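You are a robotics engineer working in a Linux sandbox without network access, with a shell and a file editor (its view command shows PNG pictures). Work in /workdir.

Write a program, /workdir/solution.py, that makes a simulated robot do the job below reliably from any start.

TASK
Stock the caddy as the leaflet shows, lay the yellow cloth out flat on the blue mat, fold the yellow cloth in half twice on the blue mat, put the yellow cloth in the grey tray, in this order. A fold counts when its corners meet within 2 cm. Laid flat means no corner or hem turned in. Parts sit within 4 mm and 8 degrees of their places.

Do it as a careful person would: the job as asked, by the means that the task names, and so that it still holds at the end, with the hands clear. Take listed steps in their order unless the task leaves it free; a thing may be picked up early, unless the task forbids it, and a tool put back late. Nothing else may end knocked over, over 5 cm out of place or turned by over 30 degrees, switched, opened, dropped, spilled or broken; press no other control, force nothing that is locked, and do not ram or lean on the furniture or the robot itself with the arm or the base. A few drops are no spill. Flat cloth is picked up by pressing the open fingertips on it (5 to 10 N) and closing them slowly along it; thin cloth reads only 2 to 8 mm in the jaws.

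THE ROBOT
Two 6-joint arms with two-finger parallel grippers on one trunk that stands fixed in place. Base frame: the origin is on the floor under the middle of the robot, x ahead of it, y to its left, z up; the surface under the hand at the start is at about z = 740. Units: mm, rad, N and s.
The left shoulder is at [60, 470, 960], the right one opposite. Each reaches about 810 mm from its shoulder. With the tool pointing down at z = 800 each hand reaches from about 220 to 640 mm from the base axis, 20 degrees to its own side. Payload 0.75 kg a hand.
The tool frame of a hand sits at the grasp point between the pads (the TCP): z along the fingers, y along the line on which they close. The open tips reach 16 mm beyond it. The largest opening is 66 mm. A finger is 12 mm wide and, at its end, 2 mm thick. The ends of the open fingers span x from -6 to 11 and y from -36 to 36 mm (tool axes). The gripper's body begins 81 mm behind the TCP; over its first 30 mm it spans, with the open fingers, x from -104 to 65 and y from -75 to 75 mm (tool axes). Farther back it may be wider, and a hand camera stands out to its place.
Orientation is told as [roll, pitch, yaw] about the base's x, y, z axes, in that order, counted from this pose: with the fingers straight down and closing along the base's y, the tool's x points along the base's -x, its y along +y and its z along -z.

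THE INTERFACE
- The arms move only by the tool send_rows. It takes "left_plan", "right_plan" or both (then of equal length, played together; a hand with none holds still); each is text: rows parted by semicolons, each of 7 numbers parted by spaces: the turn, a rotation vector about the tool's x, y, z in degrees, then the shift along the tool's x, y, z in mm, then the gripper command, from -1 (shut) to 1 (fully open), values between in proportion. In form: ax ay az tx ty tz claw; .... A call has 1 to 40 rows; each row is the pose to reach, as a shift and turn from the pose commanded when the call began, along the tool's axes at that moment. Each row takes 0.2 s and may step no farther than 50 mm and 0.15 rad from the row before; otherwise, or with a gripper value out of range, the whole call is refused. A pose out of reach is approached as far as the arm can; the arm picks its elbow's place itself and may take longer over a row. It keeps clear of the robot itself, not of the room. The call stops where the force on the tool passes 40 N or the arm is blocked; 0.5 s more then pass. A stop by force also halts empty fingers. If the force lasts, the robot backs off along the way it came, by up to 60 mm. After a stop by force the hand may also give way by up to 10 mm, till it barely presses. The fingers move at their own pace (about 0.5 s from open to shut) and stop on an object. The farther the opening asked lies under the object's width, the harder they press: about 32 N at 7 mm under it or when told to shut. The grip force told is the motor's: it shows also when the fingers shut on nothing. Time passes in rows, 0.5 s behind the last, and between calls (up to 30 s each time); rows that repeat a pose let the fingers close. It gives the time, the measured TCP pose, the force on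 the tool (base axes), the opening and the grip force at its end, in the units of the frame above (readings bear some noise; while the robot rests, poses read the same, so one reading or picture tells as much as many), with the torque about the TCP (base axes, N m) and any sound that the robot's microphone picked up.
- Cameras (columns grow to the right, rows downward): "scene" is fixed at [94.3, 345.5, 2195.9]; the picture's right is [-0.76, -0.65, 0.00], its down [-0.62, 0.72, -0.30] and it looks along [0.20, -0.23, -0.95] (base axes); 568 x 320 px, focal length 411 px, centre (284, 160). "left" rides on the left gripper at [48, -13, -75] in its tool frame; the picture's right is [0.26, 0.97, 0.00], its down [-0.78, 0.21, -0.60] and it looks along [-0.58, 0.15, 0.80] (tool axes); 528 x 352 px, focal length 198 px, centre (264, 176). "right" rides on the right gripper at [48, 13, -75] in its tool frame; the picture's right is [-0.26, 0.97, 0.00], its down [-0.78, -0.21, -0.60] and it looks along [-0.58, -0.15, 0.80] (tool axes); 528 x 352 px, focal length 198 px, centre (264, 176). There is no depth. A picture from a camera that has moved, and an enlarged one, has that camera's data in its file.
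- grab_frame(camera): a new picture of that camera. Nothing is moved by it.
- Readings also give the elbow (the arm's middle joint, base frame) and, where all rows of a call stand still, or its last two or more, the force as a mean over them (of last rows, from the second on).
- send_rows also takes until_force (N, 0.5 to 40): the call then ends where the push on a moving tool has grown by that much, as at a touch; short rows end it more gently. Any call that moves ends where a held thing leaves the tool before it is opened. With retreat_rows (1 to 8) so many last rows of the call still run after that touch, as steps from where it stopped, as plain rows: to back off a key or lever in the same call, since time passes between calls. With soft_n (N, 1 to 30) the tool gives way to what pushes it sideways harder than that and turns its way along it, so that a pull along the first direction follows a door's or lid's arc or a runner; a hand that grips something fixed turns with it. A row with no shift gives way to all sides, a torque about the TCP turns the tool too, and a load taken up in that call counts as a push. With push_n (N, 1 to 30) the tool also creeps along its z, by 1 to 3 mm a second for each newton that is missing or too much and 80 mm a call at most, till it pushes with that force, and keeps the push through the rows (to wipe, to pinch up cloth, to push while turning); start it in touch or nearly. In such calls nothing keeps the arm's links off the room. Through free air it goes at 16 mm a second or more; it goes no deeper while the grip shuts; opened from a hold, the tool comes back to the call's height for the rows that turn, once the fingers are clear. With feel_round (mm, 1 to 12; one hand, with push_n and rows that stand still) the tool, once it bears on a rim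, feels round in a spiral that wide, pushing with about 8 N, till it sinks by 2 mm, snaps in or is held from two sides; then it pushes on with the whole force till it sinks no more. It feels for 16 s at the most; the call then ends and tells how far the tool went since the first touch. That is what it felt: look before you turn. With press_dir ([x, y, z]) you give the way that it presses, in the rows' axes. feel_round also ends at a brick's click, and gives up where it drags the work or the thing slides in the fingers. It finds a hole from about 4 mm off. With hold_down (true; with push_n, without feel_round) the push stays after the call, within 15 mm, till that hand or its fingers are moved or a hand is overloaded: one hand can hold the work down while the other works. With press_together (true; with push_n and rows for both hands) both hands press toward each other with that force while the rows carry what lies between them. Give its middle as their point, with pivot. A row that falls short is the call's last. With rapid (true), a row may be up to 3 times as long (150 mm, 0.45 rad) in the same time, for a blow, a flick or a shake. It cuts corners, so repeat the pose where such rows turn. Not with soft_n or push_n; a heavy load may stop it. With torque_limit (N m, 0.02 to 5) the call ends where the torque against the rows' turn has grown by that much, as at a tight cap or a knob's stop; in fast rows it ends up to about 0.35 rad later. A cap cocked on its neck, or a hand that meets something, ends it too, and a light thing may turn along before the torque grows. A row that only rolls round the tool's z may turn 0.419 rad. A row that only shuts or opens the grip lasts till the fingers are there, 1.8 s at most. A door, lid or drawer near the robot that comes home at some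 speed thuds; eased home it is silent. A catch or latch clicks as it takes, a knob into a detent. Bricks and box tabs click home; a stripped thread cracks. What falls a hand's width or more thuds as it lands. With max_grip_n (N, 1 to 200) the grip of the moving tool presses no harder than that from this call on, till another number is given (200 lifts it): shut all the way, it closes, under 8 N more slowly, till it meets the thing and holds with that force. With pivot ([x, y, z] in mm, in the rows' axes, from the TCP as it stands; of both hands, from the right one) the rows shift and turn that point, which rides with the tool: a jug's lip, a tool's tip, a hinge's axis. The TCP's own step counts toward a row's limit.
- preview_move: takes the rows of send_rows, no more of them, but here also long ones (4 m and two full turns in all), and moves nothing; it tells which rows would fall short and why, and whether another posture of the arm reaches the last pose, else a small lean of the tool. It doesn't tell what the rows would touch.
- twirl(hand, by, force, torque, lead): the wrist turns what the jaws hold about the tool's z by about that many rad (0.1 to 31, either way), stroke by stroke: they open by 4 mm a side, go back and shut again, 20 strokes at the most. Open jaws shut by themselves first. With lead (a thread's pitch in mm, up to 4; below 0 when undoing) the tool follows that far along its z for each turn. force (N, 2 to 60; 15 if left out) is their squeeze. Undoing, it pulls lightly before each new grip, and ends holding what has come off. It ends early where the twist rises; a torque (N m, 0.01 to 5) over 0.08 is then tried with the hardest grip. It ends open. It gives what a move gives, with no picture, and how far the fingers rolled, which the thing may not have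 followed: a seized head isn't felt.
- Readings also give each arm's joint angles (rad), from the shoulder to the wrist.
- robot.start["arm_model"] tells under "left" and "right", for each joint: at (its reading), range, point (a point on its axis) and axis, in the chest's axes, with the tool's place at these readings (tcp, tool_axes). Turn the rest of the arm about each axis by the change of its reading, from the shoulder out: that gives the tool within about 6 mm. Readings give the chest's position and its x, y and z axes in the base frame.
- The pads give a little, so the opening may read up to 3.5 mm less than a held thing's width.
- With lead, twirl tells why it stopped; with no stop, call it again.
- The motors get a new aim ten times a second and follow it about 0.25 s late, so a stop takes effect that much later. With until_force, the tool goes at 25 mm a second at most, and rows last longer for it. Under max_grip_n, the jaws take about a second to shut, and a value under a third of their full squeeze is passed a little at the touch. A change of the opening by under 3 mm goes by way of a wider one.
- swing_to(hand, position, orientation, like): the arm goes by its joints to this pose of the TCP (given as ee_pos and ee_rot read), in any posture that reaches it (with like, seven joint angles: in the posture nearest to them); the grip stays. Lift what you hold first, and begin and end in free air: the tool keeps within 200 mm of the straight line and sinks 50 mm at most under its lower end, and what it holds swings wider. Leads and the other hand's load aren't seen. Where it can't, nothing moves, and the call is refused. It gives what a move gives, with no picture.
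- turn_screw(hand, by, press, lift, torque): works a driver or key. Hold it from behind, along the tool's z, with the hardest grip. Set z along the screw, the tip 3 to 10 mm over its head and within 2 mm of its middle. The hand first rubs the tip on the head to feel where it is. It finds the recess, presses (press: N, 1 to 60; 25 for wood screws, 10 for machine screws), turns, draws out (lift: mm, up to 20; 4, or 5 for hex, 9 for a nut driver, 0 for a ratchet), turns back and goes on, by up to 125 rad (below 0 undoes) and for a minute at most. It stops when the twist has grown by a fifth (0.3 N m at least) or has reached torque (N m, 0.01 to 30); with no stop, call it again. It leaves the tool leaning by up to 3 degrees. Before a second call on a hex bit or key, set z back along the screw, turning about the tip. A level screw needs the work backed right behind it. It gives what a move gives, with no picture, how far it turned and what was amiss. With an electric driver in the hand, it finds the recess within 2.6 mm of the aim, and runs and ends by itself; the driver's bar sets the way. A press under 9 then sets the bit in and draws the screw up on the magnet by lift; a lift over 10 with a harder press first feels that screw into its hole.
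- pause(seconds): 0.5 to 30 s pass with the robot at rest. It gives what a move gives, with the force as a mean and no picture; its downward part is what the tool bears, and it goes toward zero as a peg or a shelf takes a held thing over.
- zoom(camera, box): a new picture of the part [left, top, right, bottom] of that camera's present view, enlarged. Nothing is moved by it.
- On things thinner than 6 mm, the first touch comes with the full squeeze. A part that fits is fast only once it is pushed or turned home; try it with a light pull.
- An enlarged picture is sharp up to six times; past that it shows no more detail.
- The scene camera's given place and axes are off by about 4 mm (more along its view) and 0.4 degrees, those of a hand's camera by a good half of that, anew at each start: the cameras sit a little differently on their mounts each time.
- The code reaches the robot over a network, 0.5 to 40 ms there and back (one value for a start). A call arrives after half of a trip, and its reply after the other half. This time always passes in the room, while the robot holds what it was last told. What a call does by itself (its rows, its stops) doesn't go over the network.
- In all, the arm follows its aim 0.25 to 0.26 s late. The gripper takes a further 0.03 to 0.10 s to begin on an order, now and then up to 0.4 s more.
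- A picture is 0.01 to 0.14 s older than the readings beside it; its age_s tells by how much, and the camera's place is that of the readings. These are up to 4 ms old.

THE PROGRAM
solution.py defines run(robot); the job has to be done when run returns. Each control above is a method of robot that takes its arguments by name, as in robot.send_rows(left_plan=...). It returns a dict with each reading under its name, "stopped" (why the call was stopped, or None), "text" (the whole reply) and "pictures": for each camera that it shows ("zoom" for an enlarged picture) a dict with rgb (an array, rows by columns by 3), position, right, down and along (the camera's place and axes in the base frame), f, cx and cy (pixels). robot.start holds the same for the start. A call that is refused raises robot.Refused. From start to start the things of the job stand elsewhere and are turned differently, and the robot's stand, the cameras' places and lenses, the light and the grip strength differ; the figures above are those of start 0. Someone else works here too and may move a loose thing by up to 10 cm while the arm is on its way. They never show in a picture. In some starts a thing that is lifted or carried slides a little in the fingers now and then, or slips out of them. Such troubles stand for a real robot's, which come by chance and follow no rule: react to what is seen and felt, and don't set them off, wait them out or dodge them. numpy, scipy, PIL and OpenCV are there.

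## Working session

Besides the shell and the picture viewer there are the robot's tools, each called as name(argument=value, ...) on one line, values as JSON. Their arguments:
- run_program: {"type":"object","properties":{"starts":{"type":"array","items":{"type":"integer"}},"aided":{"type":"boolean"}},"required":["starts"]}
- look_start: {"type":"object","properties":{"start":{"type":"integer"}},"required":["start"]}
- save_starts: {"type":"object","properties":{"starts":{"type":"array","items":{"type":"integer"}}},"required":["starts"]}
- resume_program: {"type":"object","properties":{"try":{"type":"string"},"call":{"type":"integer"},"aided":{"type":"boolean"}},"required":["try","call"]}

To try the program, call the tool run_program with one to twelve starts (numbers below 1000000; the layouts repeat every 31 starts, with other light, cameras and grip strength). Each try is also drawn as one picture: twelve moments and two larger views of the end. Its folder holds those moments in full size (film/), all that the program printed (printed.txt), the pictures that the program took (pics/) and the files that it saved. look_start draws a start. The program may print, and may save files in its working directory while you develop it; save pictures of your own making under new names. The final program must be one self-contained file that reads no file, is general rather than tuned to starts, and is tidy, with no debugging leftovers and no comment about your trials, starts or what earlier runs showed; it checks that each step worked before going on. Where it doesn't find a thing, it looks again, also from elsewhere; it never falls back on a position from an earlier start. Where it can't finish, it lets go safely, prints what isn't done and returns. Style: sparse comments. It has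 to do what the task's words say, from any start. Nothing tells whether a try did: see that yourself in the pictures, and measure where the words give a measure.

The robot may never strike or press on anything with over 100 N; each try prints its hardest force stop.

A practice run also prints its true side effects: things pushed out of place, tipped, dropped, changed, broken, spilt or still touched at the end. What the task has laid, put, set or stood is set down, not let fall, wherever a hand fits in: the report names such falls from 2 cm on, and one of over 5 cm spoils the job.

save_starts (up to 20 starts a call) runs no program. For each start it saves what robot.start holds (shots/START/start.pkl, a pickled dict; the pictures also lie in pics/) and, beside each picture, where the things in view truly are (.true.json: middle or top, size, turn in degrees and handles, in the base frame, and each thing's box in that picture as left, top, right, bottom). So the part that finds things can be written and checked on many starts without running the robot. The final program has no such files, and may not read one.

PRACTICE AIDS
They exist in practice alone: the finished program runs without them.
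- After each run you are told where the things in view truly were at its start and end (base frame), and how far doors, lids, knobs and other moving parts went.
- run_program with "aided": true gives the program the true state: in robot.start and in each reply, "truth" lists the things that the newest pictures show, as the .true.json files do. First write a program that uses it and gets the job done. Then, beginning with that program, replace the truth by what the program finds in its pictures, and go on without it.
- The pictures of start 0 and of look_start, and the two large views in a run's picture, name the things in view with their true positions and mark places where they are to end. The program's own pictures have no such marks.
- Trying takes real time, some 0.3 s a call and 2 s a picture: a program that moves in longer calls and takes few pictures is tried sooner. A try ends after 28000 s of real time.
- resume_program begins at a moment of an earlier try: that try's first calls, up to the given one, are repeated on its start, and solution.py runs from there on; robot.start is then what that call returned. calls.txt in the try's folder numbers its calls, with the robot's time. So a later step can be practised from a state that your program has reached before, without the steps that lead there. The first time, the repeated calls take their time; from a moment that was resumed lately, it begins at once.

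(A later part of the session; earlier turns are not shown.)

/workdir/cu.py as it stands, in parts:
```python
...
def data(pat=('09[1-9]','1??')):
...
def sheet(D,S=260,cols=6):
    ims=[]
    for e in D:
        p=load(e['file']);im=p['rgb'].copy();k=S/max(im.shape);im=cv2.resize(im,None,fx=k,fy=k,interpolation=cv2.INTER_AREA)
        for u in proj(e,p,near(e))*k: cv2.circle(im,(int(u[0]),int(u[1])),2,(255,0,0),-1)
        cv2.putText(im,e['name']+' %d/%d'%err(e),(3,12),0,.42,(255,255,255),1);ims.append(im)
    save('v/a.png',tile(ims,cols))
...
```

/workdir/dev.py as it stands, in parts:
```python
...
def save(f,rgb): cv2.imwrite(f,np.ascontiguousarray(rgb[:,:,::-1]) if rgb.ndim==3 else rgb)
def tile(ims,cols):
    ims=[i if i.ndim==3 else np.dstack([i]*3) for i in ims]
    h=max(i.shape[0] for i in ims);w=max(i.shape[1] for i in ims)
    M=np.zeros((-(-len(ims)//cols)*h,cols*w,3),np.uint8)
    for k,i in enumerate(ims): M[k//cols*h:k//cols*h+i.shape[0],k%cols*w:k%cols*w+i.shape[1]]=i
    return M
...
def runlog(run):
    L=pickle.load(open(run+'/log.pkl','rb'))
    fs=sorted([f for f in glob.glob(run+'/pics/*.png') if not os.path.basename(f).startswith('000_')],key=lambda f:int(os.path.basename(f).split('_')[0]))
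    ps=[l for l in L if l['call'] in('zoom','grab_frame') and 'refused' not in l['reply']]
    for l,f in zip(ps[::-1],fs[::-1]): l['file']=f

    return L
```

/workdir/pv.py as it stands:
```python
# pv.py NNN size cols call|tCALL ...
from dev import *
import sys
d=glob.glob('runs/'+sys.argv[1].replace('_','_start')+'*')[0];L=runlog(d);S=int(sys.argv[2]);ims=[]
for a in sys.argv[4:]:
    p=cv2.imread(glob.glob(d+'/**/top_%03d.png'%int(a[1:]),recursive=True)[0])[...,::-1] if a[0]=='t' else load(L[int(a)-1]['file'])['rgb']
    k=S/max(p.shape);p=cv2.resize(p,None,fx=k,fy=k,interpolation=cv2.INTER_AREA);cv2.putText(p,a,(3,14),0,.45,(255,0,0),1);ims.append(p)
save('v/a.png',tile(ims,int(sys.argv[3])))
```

```bash
cd /workdir && python3 fa.py 104 1 | cut -c1-150; python3 fa.py 104 2; python3 fa.py 104 t; python3 - <<'E'
from cu import *
sheet([e for e in data(('104',)) if e['close']!='fold1'],215,7)
E
```

```text
170 286 F1 | tip -28,-23 Bmv   0,  0   1, -6 T-B   1, -1 >   3,  2 z 1/ 1 | tip -30, 20 Bmv   0,  0   0, -1 T-B  -1,  0 >   8,  2 z 1/13
171 284 F1 | tip -28,-21 Bmv   0,  1   4, -1 T-B -30, -5 >   7,  3 z 2/11 | tip -26, 24 Bmv   2,  0  -2,  1 T-B -19,  8 >  -7,  3 z 1/14
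171 444 F1 | tip -22,-18 Bmv   0,  0   4,  6 T-B  -8,  1 >   7,  1 z 3/15 | tip -27, 27 Bmv   2, -1   2,  1 T-B   3, 11 >  13, 11 z 8/16
172 396 F1 | tip -26,-26 Bmv   0,  0   5, -2 T-B -13, -2 >   2, -2 z 5/15 | tip -29, 25 Bmv   0,  0  -1, -3 T-B -15,  3 >  -5,  1 z11/14
172 619 F1 | tip -33,-28 Bmv   0,  0   1, -5 T-B -13,-13 >  -8,-13 z 1/22 | tip -21, 22 Bmv   0,  0  -2, -5 T-B   4,  2 >   6,  2 z 9/13
174 329 F1 | tip -34,-21 Bmv   0,  0  13, -7 T-B -56,-22 >  15, -6 z 1/11 | tip -29, 26 Bmv   2, -1  -3, -3 T-B -13, -5 >  -8, -4 z 3/12
174 583 F1 | tip -24,-32 Bmv   0,  0   7, -5 T-B  -7,-10 >  18,-19 z 1/ 6 | tip -25, 23 Bmv   2,  0  -1, -7 T-B  -9, -7 > -11, -2 z 9/ 2
186 334 F1 | tip -29,-23 Bmv   2,  1   2, -2 T-B  -2,-15 >   2,-11 z 4/ 8 | tip -28, 20 Bmv   0,  0   4,  1 T-B  -6, -3 >  -4, -3 z 1/ 9
189 287 F1 | tip -32,-18 Bmv   3,  5   9,  0 T-B -66,  3 >  19, -9 z 5/19 | tip -25, 14 Bmv   1, -1  -2, -5 T-B -15, -2 >  10,  0 z 1/ 8
189 506 F1 | tip -15,-17 Bmv  -4, -1  19, -7 T-B -35,  6 >  17, -6 z14/18 | tip -44, 23 Bmv  16, -2  -3, -8 T-B -54,  0 >   7, -4 z 1/ 3
189 622 F1 | tip -23,-23 Bmv   0,  1  11, -4 T-B  -2, -1 >   3, -4 z12/10 | tip -24, 22 Bmv   1,  0  -1, -4 T-B  -1,  7 >   0,  4 z 1/ 2
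190 284 F1 | tip -34,-22 Bmv   4,  0  -4, -1 T-B -20, -1 > -10,  2 z 1/15 | tip -29, 24 Bmv   0, -1  -4,  0 T-B -28, 13 >  11,  3 z 1/ 1
191 355 F1 | tip -34,-17 Bmv   1,  0  -1, -2 T-B -25,  0 > -13,  1 z 3/17 | tip -13, 22 Bmv   0,  0  -3, -1 T-B  14,  4 >  16,  2 z 3/ 2
191 543 F1 | tip -32,-24 Bmv   0,  0   4, -1 T-B -27,-10 > -16, -7 z 1/18 | tip -26, 22 Bmv   0,  0  -1, -5 T-B  -2,  2 >   7,  1 z 1/ 9
192 321 F1 | tip -28,-20 Bmv   0,  0  -1, -1 T-B  -4,  2 >   9, -3 z 2/14 | tip -25, 18 Bmv   0, -1  -2, -5 T-B   1,  2 >   2,  2 z 6/ 6
192 522 F1 | tip -27,-26 Bmv   0,  0  -1,  1 T-B  -2,  5 >  -1,  5 z 1/ 3 | tip -23, 24 Bmv   0,  0  -1,  3 T-B -14,  7 >  -5,  3 z 6/18
170 320 F2 T2-B2   2, -7 B2-tip -27,-20 | tip -24, 30 Bmv -11, -1 | go   3,  2 -16, 15 | T1 T2 B2   1, -3  19,  0 -10,  0 z [ 1  2  1 10]
171 318 F2 T2-B2   3,  8 B2-tip -29,-29 | tip -26, 28 Bmv  -7,  5 | go  13,  9  -1,  7 | T1 T2 B2   3, -9  14,  8  11,  6 z [1 2 1 9]
171 478 F2 T2-B2  12,-12 B2-tip -27,-27 | tip -21, 23 Bmv   5, -1 | go   9,-16   2,  9 | T1 T2 B2   5,-16   9,-19   6,  4 z [1 1 1 4]
172 430 F2 T2-B2   1,  5 B2-tip -32,-30 | tip -30, 17 Bmv   1, -6 | go  -4, -5 -10,  0 | T1 T2 B2  -1, -4   5,  2   6,-10 z [ 1  5  5 10]
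172 653 F2 T2-B2   2, -5 B2-tip -29,-21 | tip -29, 27 Bmv   3,  0 | go   6,  2  -1, 13 | T1 T2 B2  -2, -1   7,  1   5,  6 z [1 4 3 5]
174 372 F2 T2-B2  -6,  7 B2-tip -20,-38 | tip -29, 12 Bmv   2,  7 | go -11,-13 -28,-25 | T1 T2 B2  -6,-21   3,  1 -30,-31 z [1 5 5 1]
186 368 F2 T2-B2  -4,  4 B2-tip -25,-33 | tip -29, 27 Bmv  -3,  3 | go   8,  7 -16,  4 | T1 T2 B2  -9, -3  12,  6 -12, -6 z [1 5 1 7]
189 321 F2 T2-B2   2, -9 B2-tip -31,-17 | tip -24, 11 Bmv   2, -1 | go  10, -6  -8,  0 | T1 T2 B2 -12,-26  11, -7   3, -3 z [ 1  1  1 12]
189 656 F2 T2-B2   3,  2 B2-tip -27,-29 | tip -27, 20 Bmv  -3, -8 | go -17,  4 -21, -2 | T1 T2 B2  -1, -2  -7,  3 -10, -3 z [ 4  4 21 19]
190 318 F2 T2-B2   4,-12 B2-tip -29,-18 | tip -27, 25 Bmv  -3, -1 | go  -9,  9 -15, 17 | T1 T2 B2   4,  3   1,  5   0, 14 z [ 1  1 18 14]
191 407 F2 T2-B2   0,-21 B2-tip -26, -9 | tip -24, 30 Bmv  -5,  9 | go -11, 19  -6, 29 | T1 T2 B2   2,  4  11, 14   2, 21 z [ 1  7 16  6]
191 577 F2 T2-B2   1, -4 B2-tip -29,-23 | tip -28, 25 Bmv  -6,  2 | go  10,  3 -10, 16 | T1 T2 B2  -4,  7  10,  4  -1,  8 z [ 1  2  1 12]
192 355 F2 T2-B2   3, -2 B2-tip -26,-30 | tip -28, 22 Bmv  -6,  1 | go  11,  8   1,  4 | T1 T2 B2  -1,-11  11,  8   5,  1 z [ 2 12  3  4]
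192 556 F2 T2-B2   3,  5 B2-tip -25,-27 | tip -23, 22 Bmv  -2,  8 | go   0,  2 -17,  0 | T1 T2 B2   4,  3   0, -1  -4, -5 z [ 1  1  4 15]
172 447 tray | f2  -1, -4   5,  2   6,-10 | up  -2, -5   1,  0   3, -7 | gate  -3, -3   1,  0   2, -8 | laid  -4, -3 -12, -2 -16,-14 | end  -4, -3 -11, -2 -15,-14
172 670 tray | f2  -2, -1   7,  1   5,  6 | up  -2, -1   6,  3   2,  6 | gate  -3,  0   6,  0   0,  5 | laid  -1,  0   7,  3  -5,  7 | end  -1,  0   7,  3  -4,  7
190 335 tray | f2   4,  3   1,  5   0, 14 | up   3,  5   0,  5  -1, 14 | gate   5,  4   1,  6   1, 14 | laid   5,  4  -1,  6  -6, 11 | end   5,  4  -1,  6  -6, 11
191 594 tray | f2  -4,  7  10,  4  -1,  8 | up  -4,  7  10,  4  -2,  7 | gate  -3,  7  10,  3 -11, 11 | laid   0,  7  12,  8  -9, 14 | end  -1,  7  12,  8  -9, 13
192 573 tray | f2   4,  3   0, -1  -4, -5 | up   3,  3   0,  0  -4, -5 | gate   3,  2  -1,  0 -10, -4 | laid   3,  2   0,  0 -19, -9 | end   4,  2   0,  0 -17, -9
```

View /workdir/v/a.png

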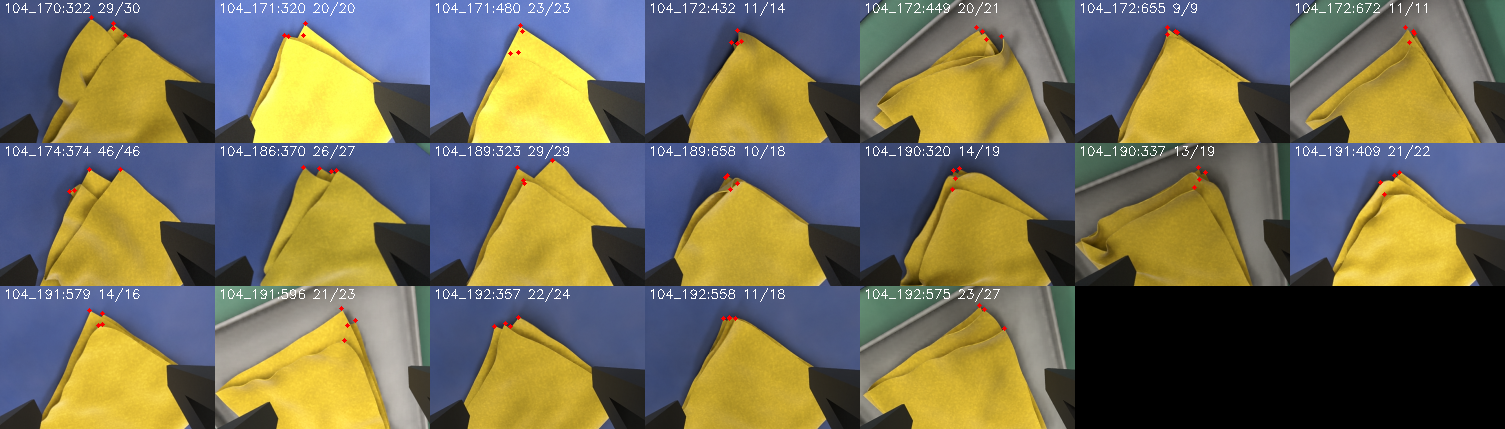

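```bash
cd /workdir && cat tp.py; for s in 170 193; do grep -h "flaw\|DO \|\] cloth" runs/104_start$s/notes.txt | tail -32 | sed 's/^\[[0-9]*\] //; s/ over.*//; s/cloth \[\[.* \(7[0-9]*\)\] .* \(7[0-9]*\)\] .* \(7[0-9]*\)\] .* \(7[0-9]*\)\]\].*area \([0-9]*\)[.0-9]*/z \1 \2 \3 \4 A\5/' | tr '\n' ' ' | sed 's/DO /\n/g; s/  */ /g; s/\. / /g' | cut -c1-120; echo; done; python3 - <<'E'
from dev import *
ims=[]
for s in (170,193):
    F=sorted(glob.glob('runs/104_start%d/**/top_*.png'%s,recursive=True))[-10:]
    ims+=[cv2.resize(cv2.imread(f)[90:-90,90:-90,::-1],(300,300),interpolation=cv2.INTER_AREA) for f in F]
save('v/a.png',tile(ims,5))
E
```

```text
# tp.py size cols regex runs... : top views at notes matching regex
from dev import *
import sys,re
S=int(sys.argv[1]);ims=[];H=int(os.environ.get('H',200))
for d in sorted(sum([glob.glob('runs/'+a+'*') for a in sys.argv[4:]],[])):
    T=sorted(int(f[-7:-4]) for f in glob.glob(d+'/top_*.png')+glob.glob(d+'/*/top_*.png'));prev=''
    for l in open(d+'/notes.txt'):
        if '] DO' in l: prev=l.split()[-1]
        if l[0]=='[' and re.search(sys.argv[3],prev+' '+l.split('] ',1)[-1]):
            c=max(t for t in T if t<=int(l[1:l.index(']')]));p=cv2.imread(glob.glob(d+'/**/top_%03d.png'%c,recursive=True)[0])[...,::-1]
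            y=(p[...,0].astype(int)-p[...,2]>70)&(p[...,1]>110);v,u=[int(np.median(a)) for a in np.nonzero(y)];p=cv2.getRectSubPix(p.copy(),(2*H,2*H),(u,v))
            p=cv2.resize(p,(S,S),interpolation=cv2.INTER_AREA);cv2.putText(p,d.split('start')[1]+':%d'%c,(3,14),0,.45,(255,255,255),1);ims.append(p)
save('v/a.png',tile(ims,int(sys.argv[2])))
flaw 0.47 [281 280 281 244.] [21 3 2 3.] 
hemF z 743 757 746 754 A279 [277 255 257 279] flaw 2.11 [276 255 274 278.] [ 1 21 2 3.] z 743 763 747 754 A281 [279 272 
stroke flaw 0.72 [277 265 277 281.] [ 1 18 2 3.] 
hem z 743 760 747 755 A281 [278 258 268 285] flaw -2.29 [279 256 279 284.] [ 2 21 2 3.] z 743 762 747 756 A282 [277 274 
stroke flaw -2.99 [277 267 279 283.] [ 2 16 3 3.] 
hemF z 753 743 746 745 A281 [278 255 259 278] flaw 0.08 [266 277 280 267.] [20 4 1 2.] z 753 743 746 745 A280 [277 255 2
stroke flaw -0.52 [267 277 279 265.] [18 3 1 1.] 
hem z 754 743 746 745 A279 [267 249 254 286] flaw 1.23 [279 283 271 242.] [22 4 0 4.] z 754 743 746 745 A278 [267 247 25
stroke flaw 2.17 [264 283 271 255.] [22 4 0 3.] 
hemF z 743 755 753 754 A278 [273 255 252 282] flaw 1.37 [275 253 274 279.] [ 1 21 1 2.] z 743 764 753 755 A278 [273 268 
stroke flaw 1.79 [270 260 274 278.] [ 1 17 1 2.] 
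hem 


hemF z 743 743 743 762 A270 [275 275 257 232] flaw 24.23 [272 278 228 273.] [4 2 2 0.] 
hem z 743 743 750 759 A269 [248 277 255 245] flaw 16.95 [260 276 270 240.] [1 1 4 6.] 
hemF z 760 752 748 743 A272 [235 277 252 248] flaw 7.46 [247 254 259 278.] [ 2 16 22 2.] z 760 752 748 743 A275 [238 278
stroke flaw 7.13 [248 265 259 281.] [ 1 16 17 3.] 
hem z 759 752 747 743 A276 [261 278 249 264] flaw 5.96 [264 263 252 274.] [ 4 5 18 7.] z 759 752 747 743 A277 [262 276 2
stroke flaw 4.86 [264 268 255 274.] [ 4 6 16 6.] 
hemF z 757 745 750 756 A259 [197 279 200 259] flaw 26.77 [234 281 230 258.] [ 8 3 11 16.] 
hem z 744 743 750 756 A255 [193 272 191 261] flaw 32.08 [231 275 221 256.] [ 8 7 1 15.] 
hemF z 743 743 748 743 A259 [233 270 221 249] flaw 26.12 [236 257 223 269.] [ 4 14 21 4.] 
hem z 743 743 748 743 A255 [208 269 213 248] flaw 32.60 [210 257 227 272.] [ 7 15 23 0.] 
hemF z 747 743 750 757 A243 [149 266 176 256] 
```

View /workdir/v/a.png

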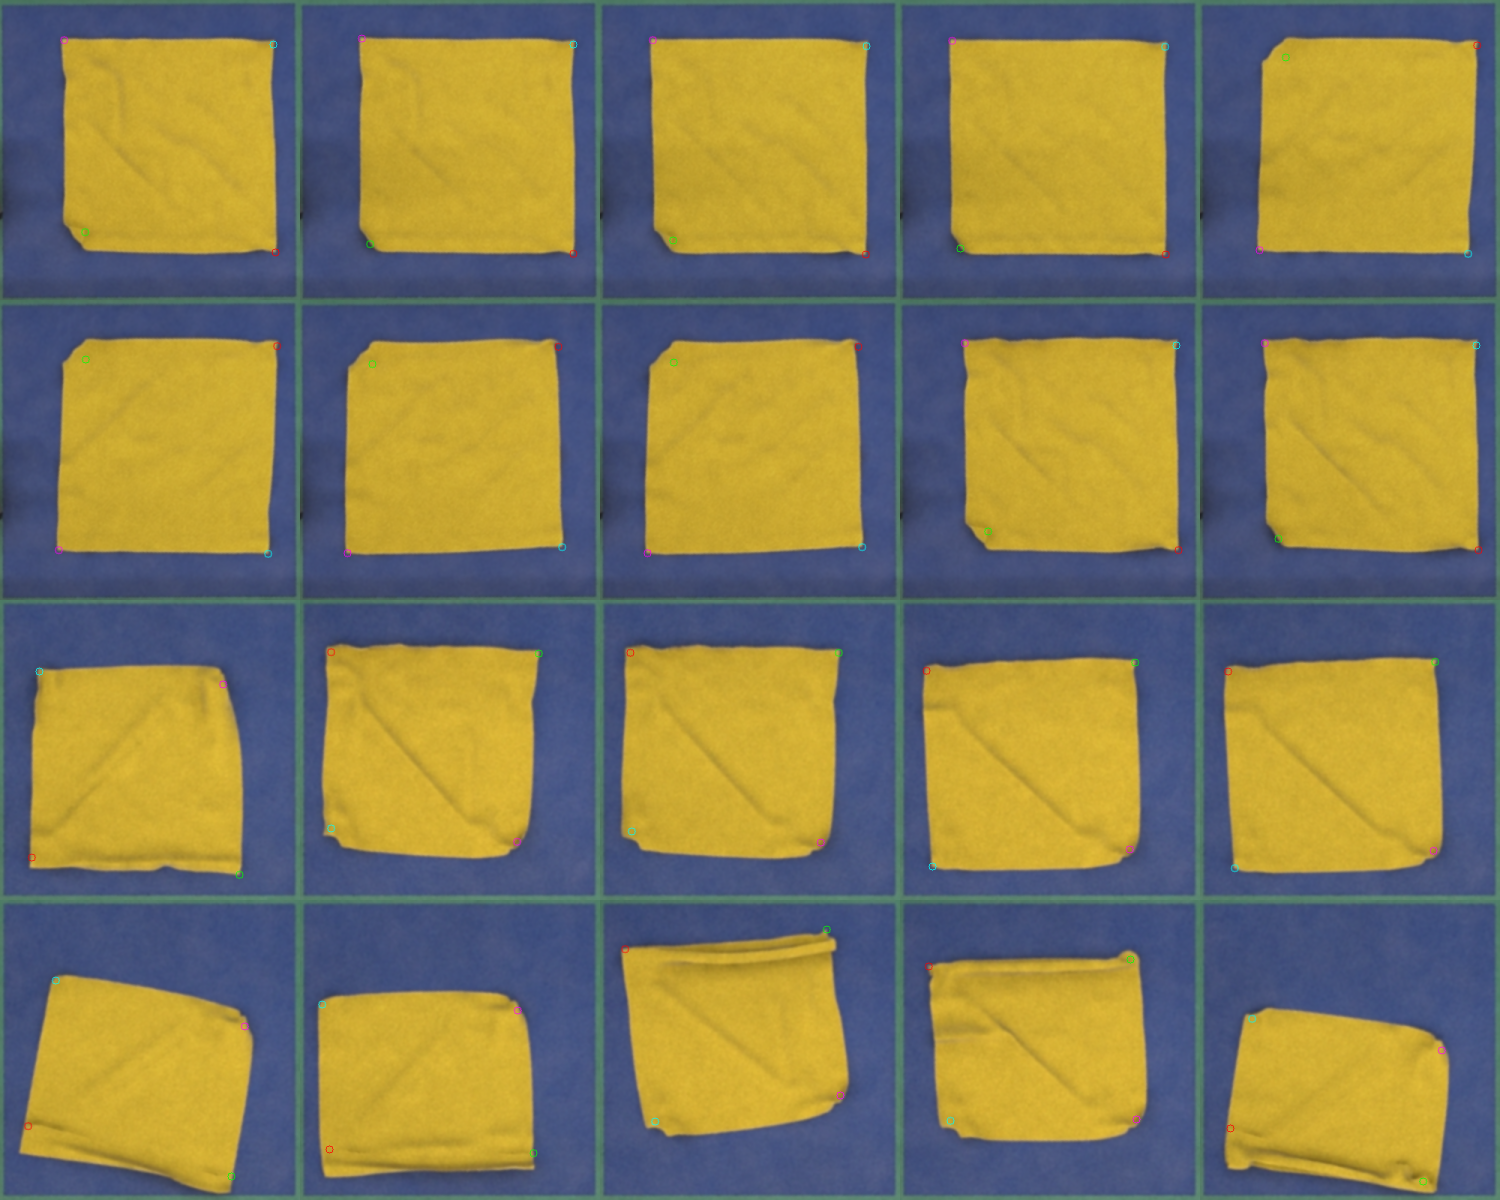

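```bash
cd /workdir && sed -n '/== solder/,$p' runs/104_start187/notes.txt | grep -v "\] fit\|search" | head -34 | cut -c1-120; echo; sed -n '/== lacquer/,$p' runs/104_start188/notes.txt | grep -v "\] fit" | head -14 | cut -c1-260
```

```text
[175] == solder tube 198.80
[175] best solder tube 15.00
[181] down [-0.26  0.3   0.42] [ 0.2 -0.3  2. ]
[182] down [-0.41  0.05 -0.42] [ 1.4 -1.3  1.5]
[184] closed 19.50
[186] hold [-0.98 -0.47  0.95] [ 0.24  0.65 -0.  ] 19.50
[186] best solder tube 11.20
[188] hold [-0.33  0.42 -1.2 ] [ 0.31 -0.68  0.  ] 19.50
[190] lower 46.00 [-0.96  0.24 46.42] [-0.07  0.08] [ 0.7 -0.1  1.6] [ 1.  1.  1. -1. -1.  1.]
[191] hold [-0.02 -0.   -0.1 ] [-0.04  0.08 -0.  ] 19.50
[198] best solder tube 12.09
[200] hold [ 0.05 -0.03 -0.15] [ 0.01  0.01 -0.  ] 19.50
[202] lower 46.00 [-1.2  -0.1  44.66] [0.12 0.13] [ 1.2 -0.1  2.7] [-1.    1.    1.   -1.   -1.   -0.53]
[203] hold [-0.05 -0.01 -0.03] [-0.03  0.05 -0.  ] 19.50
[210] best solder tube 12.23
[212] hold [-0.   -0.01  0.01] [ 0.03 -0.06  0.  ] 19.50
[214] lower 46.00 [-1.74 -0.27 46.74] [0.05 0.13] [ 0.3 -0.4  2.3] [-1.    1.    1.   -1.   -1.    0.59]
[215] hold [-0.03 -0.02 -0.08] [-0.04  0.1  -0.  ] 19.50
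[222] best solder tube 12.28
[224] hold [-0.02 -0.03  0.04] [ 0.02 -0.01  0.  ] 19.50
[226] lower 46.00 [-2.08  1.12 45.64] [0.22 0.06] [-0.6  0.2  1.7] [-1.    1.    1.   -1.   -1.   -0.86]
[227] hold [-0.04 -0.02 -0.06] [-0.07  0.06 -0.  ] 19.50
[234] best solder tube 12.36
[236] hold [ 0.02 -0.02 -0.  ] [ 0.01 -0.01  0.  ] 19.50
[238] lower 46.00 [-0.89  0.8  45.27] [0.08 0.17] [ 0.1 -1.   2.1] [-1.  1.  1. -1. -1. -1.]
[239] hold [-0.04 -0.01 -0.06] [-0.02  0.07 -0.  ] 19.50
[246] best solder tube 12.43
[248] hold [ 0.04 -0.01 -0.1 ] [-0.01  0.01 -0.  ] 19.50
[250] lower 46.00 [-1.25  0.44 46.19] [-0.13 -0.13] [ 0.6 -0.1  2.3] [-1.    1.    1.   -0.36 -1.   -1.  ]
[251] hold [-0.05 -0.01 -0.01] [-0.08  0.04 -0.  ] 19.50
[258] best solder tube 12.65
[260] hold [ 0.    0.39 -1.67] [ 0.33 -0.49  0.  ] 19.50
[262] lower 46.00 [-0.37  0.47 45.18] [-0.11  0.04] [-0.5 -1.   2.1] [-0.06  1.    1.   -1.   -1.    1.  ]
[263] hold [ 0.04 -0.02 -0.38] [-0.01  0.14 -0.  ] 19.50

[74] == lacquer bottle 91.20
[74] best lacquer bottle 15.00
[77] GONE lacquer bottle
[77] search lacquer bottle [503. 245.] 0.00 0.80 133
[77] GONE solder tube
[77] search solder tube [548. -52.] 0.00 0.05 3
[77] best lacquer bottle 15.00
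[80] GONE solder tube
[80] search solder tube [557. -55.] 0.00 0.54 62
[83] down [-0.36 -0.67  0.46] [ 0.8 -0.3  2.4]
[84] down [ 0.19  0.55 -0.51] [ 1.9 -1.3  2.6]
[86] closed 36.50
[88] hold [-0.34  0.33  1.41] [ 0.14 -0.08 -0.  ] 36.50
[88] best lacquer bottle 9.11
```

```bash
cd /workdir && grep "^\[1\(89\|9[2-7]\)\]" runs/104_start187/notes.txt | cut -c1-110; sed -n '/== lacquer/,$p' runs/104_start188/notes.txt | grep -v "\] fit\|solder" | sed -n 11,30p | cut -c1-200;  python3 - <<'E'
from dev import *
L=runlog('runs/104_start188');last=None
for i,l in enumerate(L[84:112],85):
    for t in l['reply'].get('truth',[]):
        if t['name']=='lacquer bottle' and (t['centre'],t['tilt'])!=last: last=t['centre'],t['tilt'];print(i,l['call'],last,l['reply'].get('left_ee_pos'),l['reply'].get('left_finger_gap'),(l['reply'].get('stopped') or '')[:70])
E
python3 pv.py 104_187 500 3 189 192; cp v/a.png v/b.png
```

```text
[189] fit caddy left 61 / 90 rms 0.29 y 0.41 d [-0.05  0.76 -0.02  0.02 -0.02 -0.03]
[192] fit caddy left 33 / 73 rms 0.45 y 2.23 d [ 0.82  1.57  0.03  0.04 -0.03 -1.78]
[193] search caddy [368. 320.] -95.00 1.21 201
[193] fit caddy left 28 / 73 rms 0.29 y 1.50 d [-5.61  6.48  0.18 -0.02  0.07  1.27]
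[91] GLOBAL 1.00
[91] hold [ -0.24  -0.87 -25.63] [-0.54  0.44  0.  ] 36.50
[91] best lacquer bottle 15.00
[92] CUT stopped in row 20 (left hand): the held thing left the tool; the commanded pose is now the measured one
[92] UNJAM
[94] SLIPPED time_s: 117.7
left_ee_pos: [384.8, 481.7, 852.1]
left_ee_rot: [0.058, -0.033, -0.096]
left_contact_force: [1.6, -0.1, 2.9]
left_mean force: [1.04, -0.36, 2.09]
left_wrist_torque: [0.05, 0.13, -0.04]
left_finger_gap: 0.0
left_gripper_force: 21.3
left_joint angles: [-0.003, 0.115, 0.0, 2.185, -0.075, 
[101] search lacquer bottle [380. 521.] 0.00 0.43 250
[101] best lacquer bottle 14.62
[104] GONE lacquer bottle
[104] search lacquer bottle [377. 491.] 0.00 0.30 250
[110] search lacquer bottle [383. 527.] 0.00 0.48 253
[110] best lacquer bottle 14.64
85 send_rows ([501.0, 251.0, 786.0], 0) [501.7, 248.4, 796.1] 42.9 
86 send_rows ([501.0, 252.0, 786.0], 0) [501.7, 248.4, 795.8] 36.5 
87 send_rows ([500.0, 252.0, 809.0], 0) [500.5, 249.3, 819.2] 36.5 
89 send_rows ([328.0, 404.0, 853.0], 1) [329.8, 404.5, 887.1] 36.5 
92 send_rows ([381.0, 519.0, 759.0], 90) [377.5, 478.4, 969.3] 0.0 stopped in row 20 (left hand): the held thing left the tool; the comma
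```

View /workdir/v/b.png

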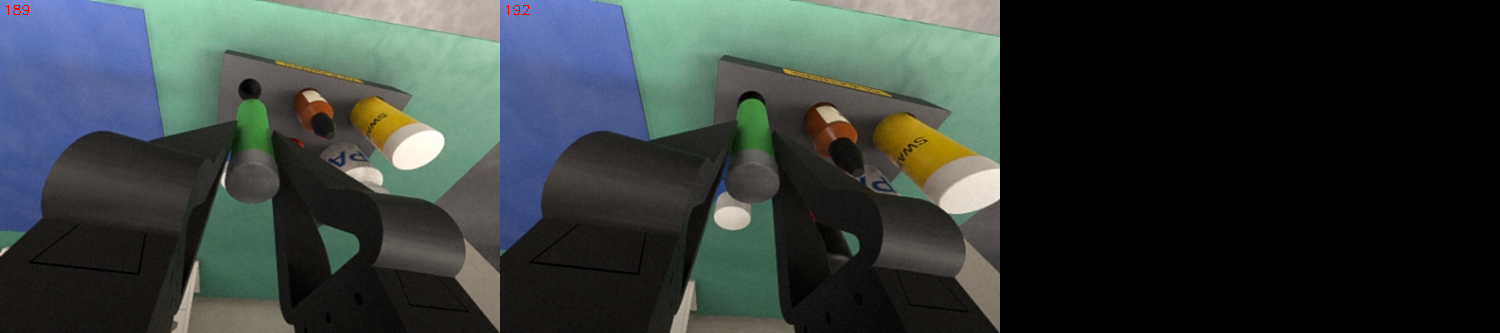

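```bash
cd /workdir && cat > sq.py <<'E'
# sq.py size cols run:from:to ... : top views labelled with the op that led to them
from dev import *
import sys,re
S=int(sys.argv[1]);ims=[];M=int(os.environ.get('M',70))
for a in sys.argv[3:]:
    r,lo,hi=a.split(':');d=glob.glob('runs/'+r.replace('_','_start'))[0];op=''
    N=[(int(l[1:l.index(']')]),l.split('] ',1)[1]) for l in open(d+'/notes.txt') if re.match(r'\[\d+\] ',l)];prev=0
    T=sorted(glob.glob(d+'/**/top_*.png',recursive=True),key=lambda f:int(f.split('_')[-1][:-4]));T={int(f.split('_')[-1][:-4]):f for f in T}
    for c,f in T.items():
        op=' '.join(t.split()[1] if t[0]=='D' else 'x' for k,t in N if (t.startswith('DO') and (prev<k<=c if 'stroke' in t else prev<=k<c)) or (t.startswith('MISSED') and prev<=k<c));prev=c
        if int(lo)<=c<=int(hi):
            p=cv2.resize(cv2.imread(f)[M:-M,M:-M,::-1],(S,S),interpolation=cv2.INTER_AREA);cv2.putText(p,'%s:%d %s'%(r[4:],c,op),(3,12),0,.42,(255,255,255),1);ims.append(p)
save('v/a.png',tile(ims,int(sys.argv[2])))
E
python3 sq.py 215 7 104_193:230:420 104_186:400:600
```

```text
(no output)
```

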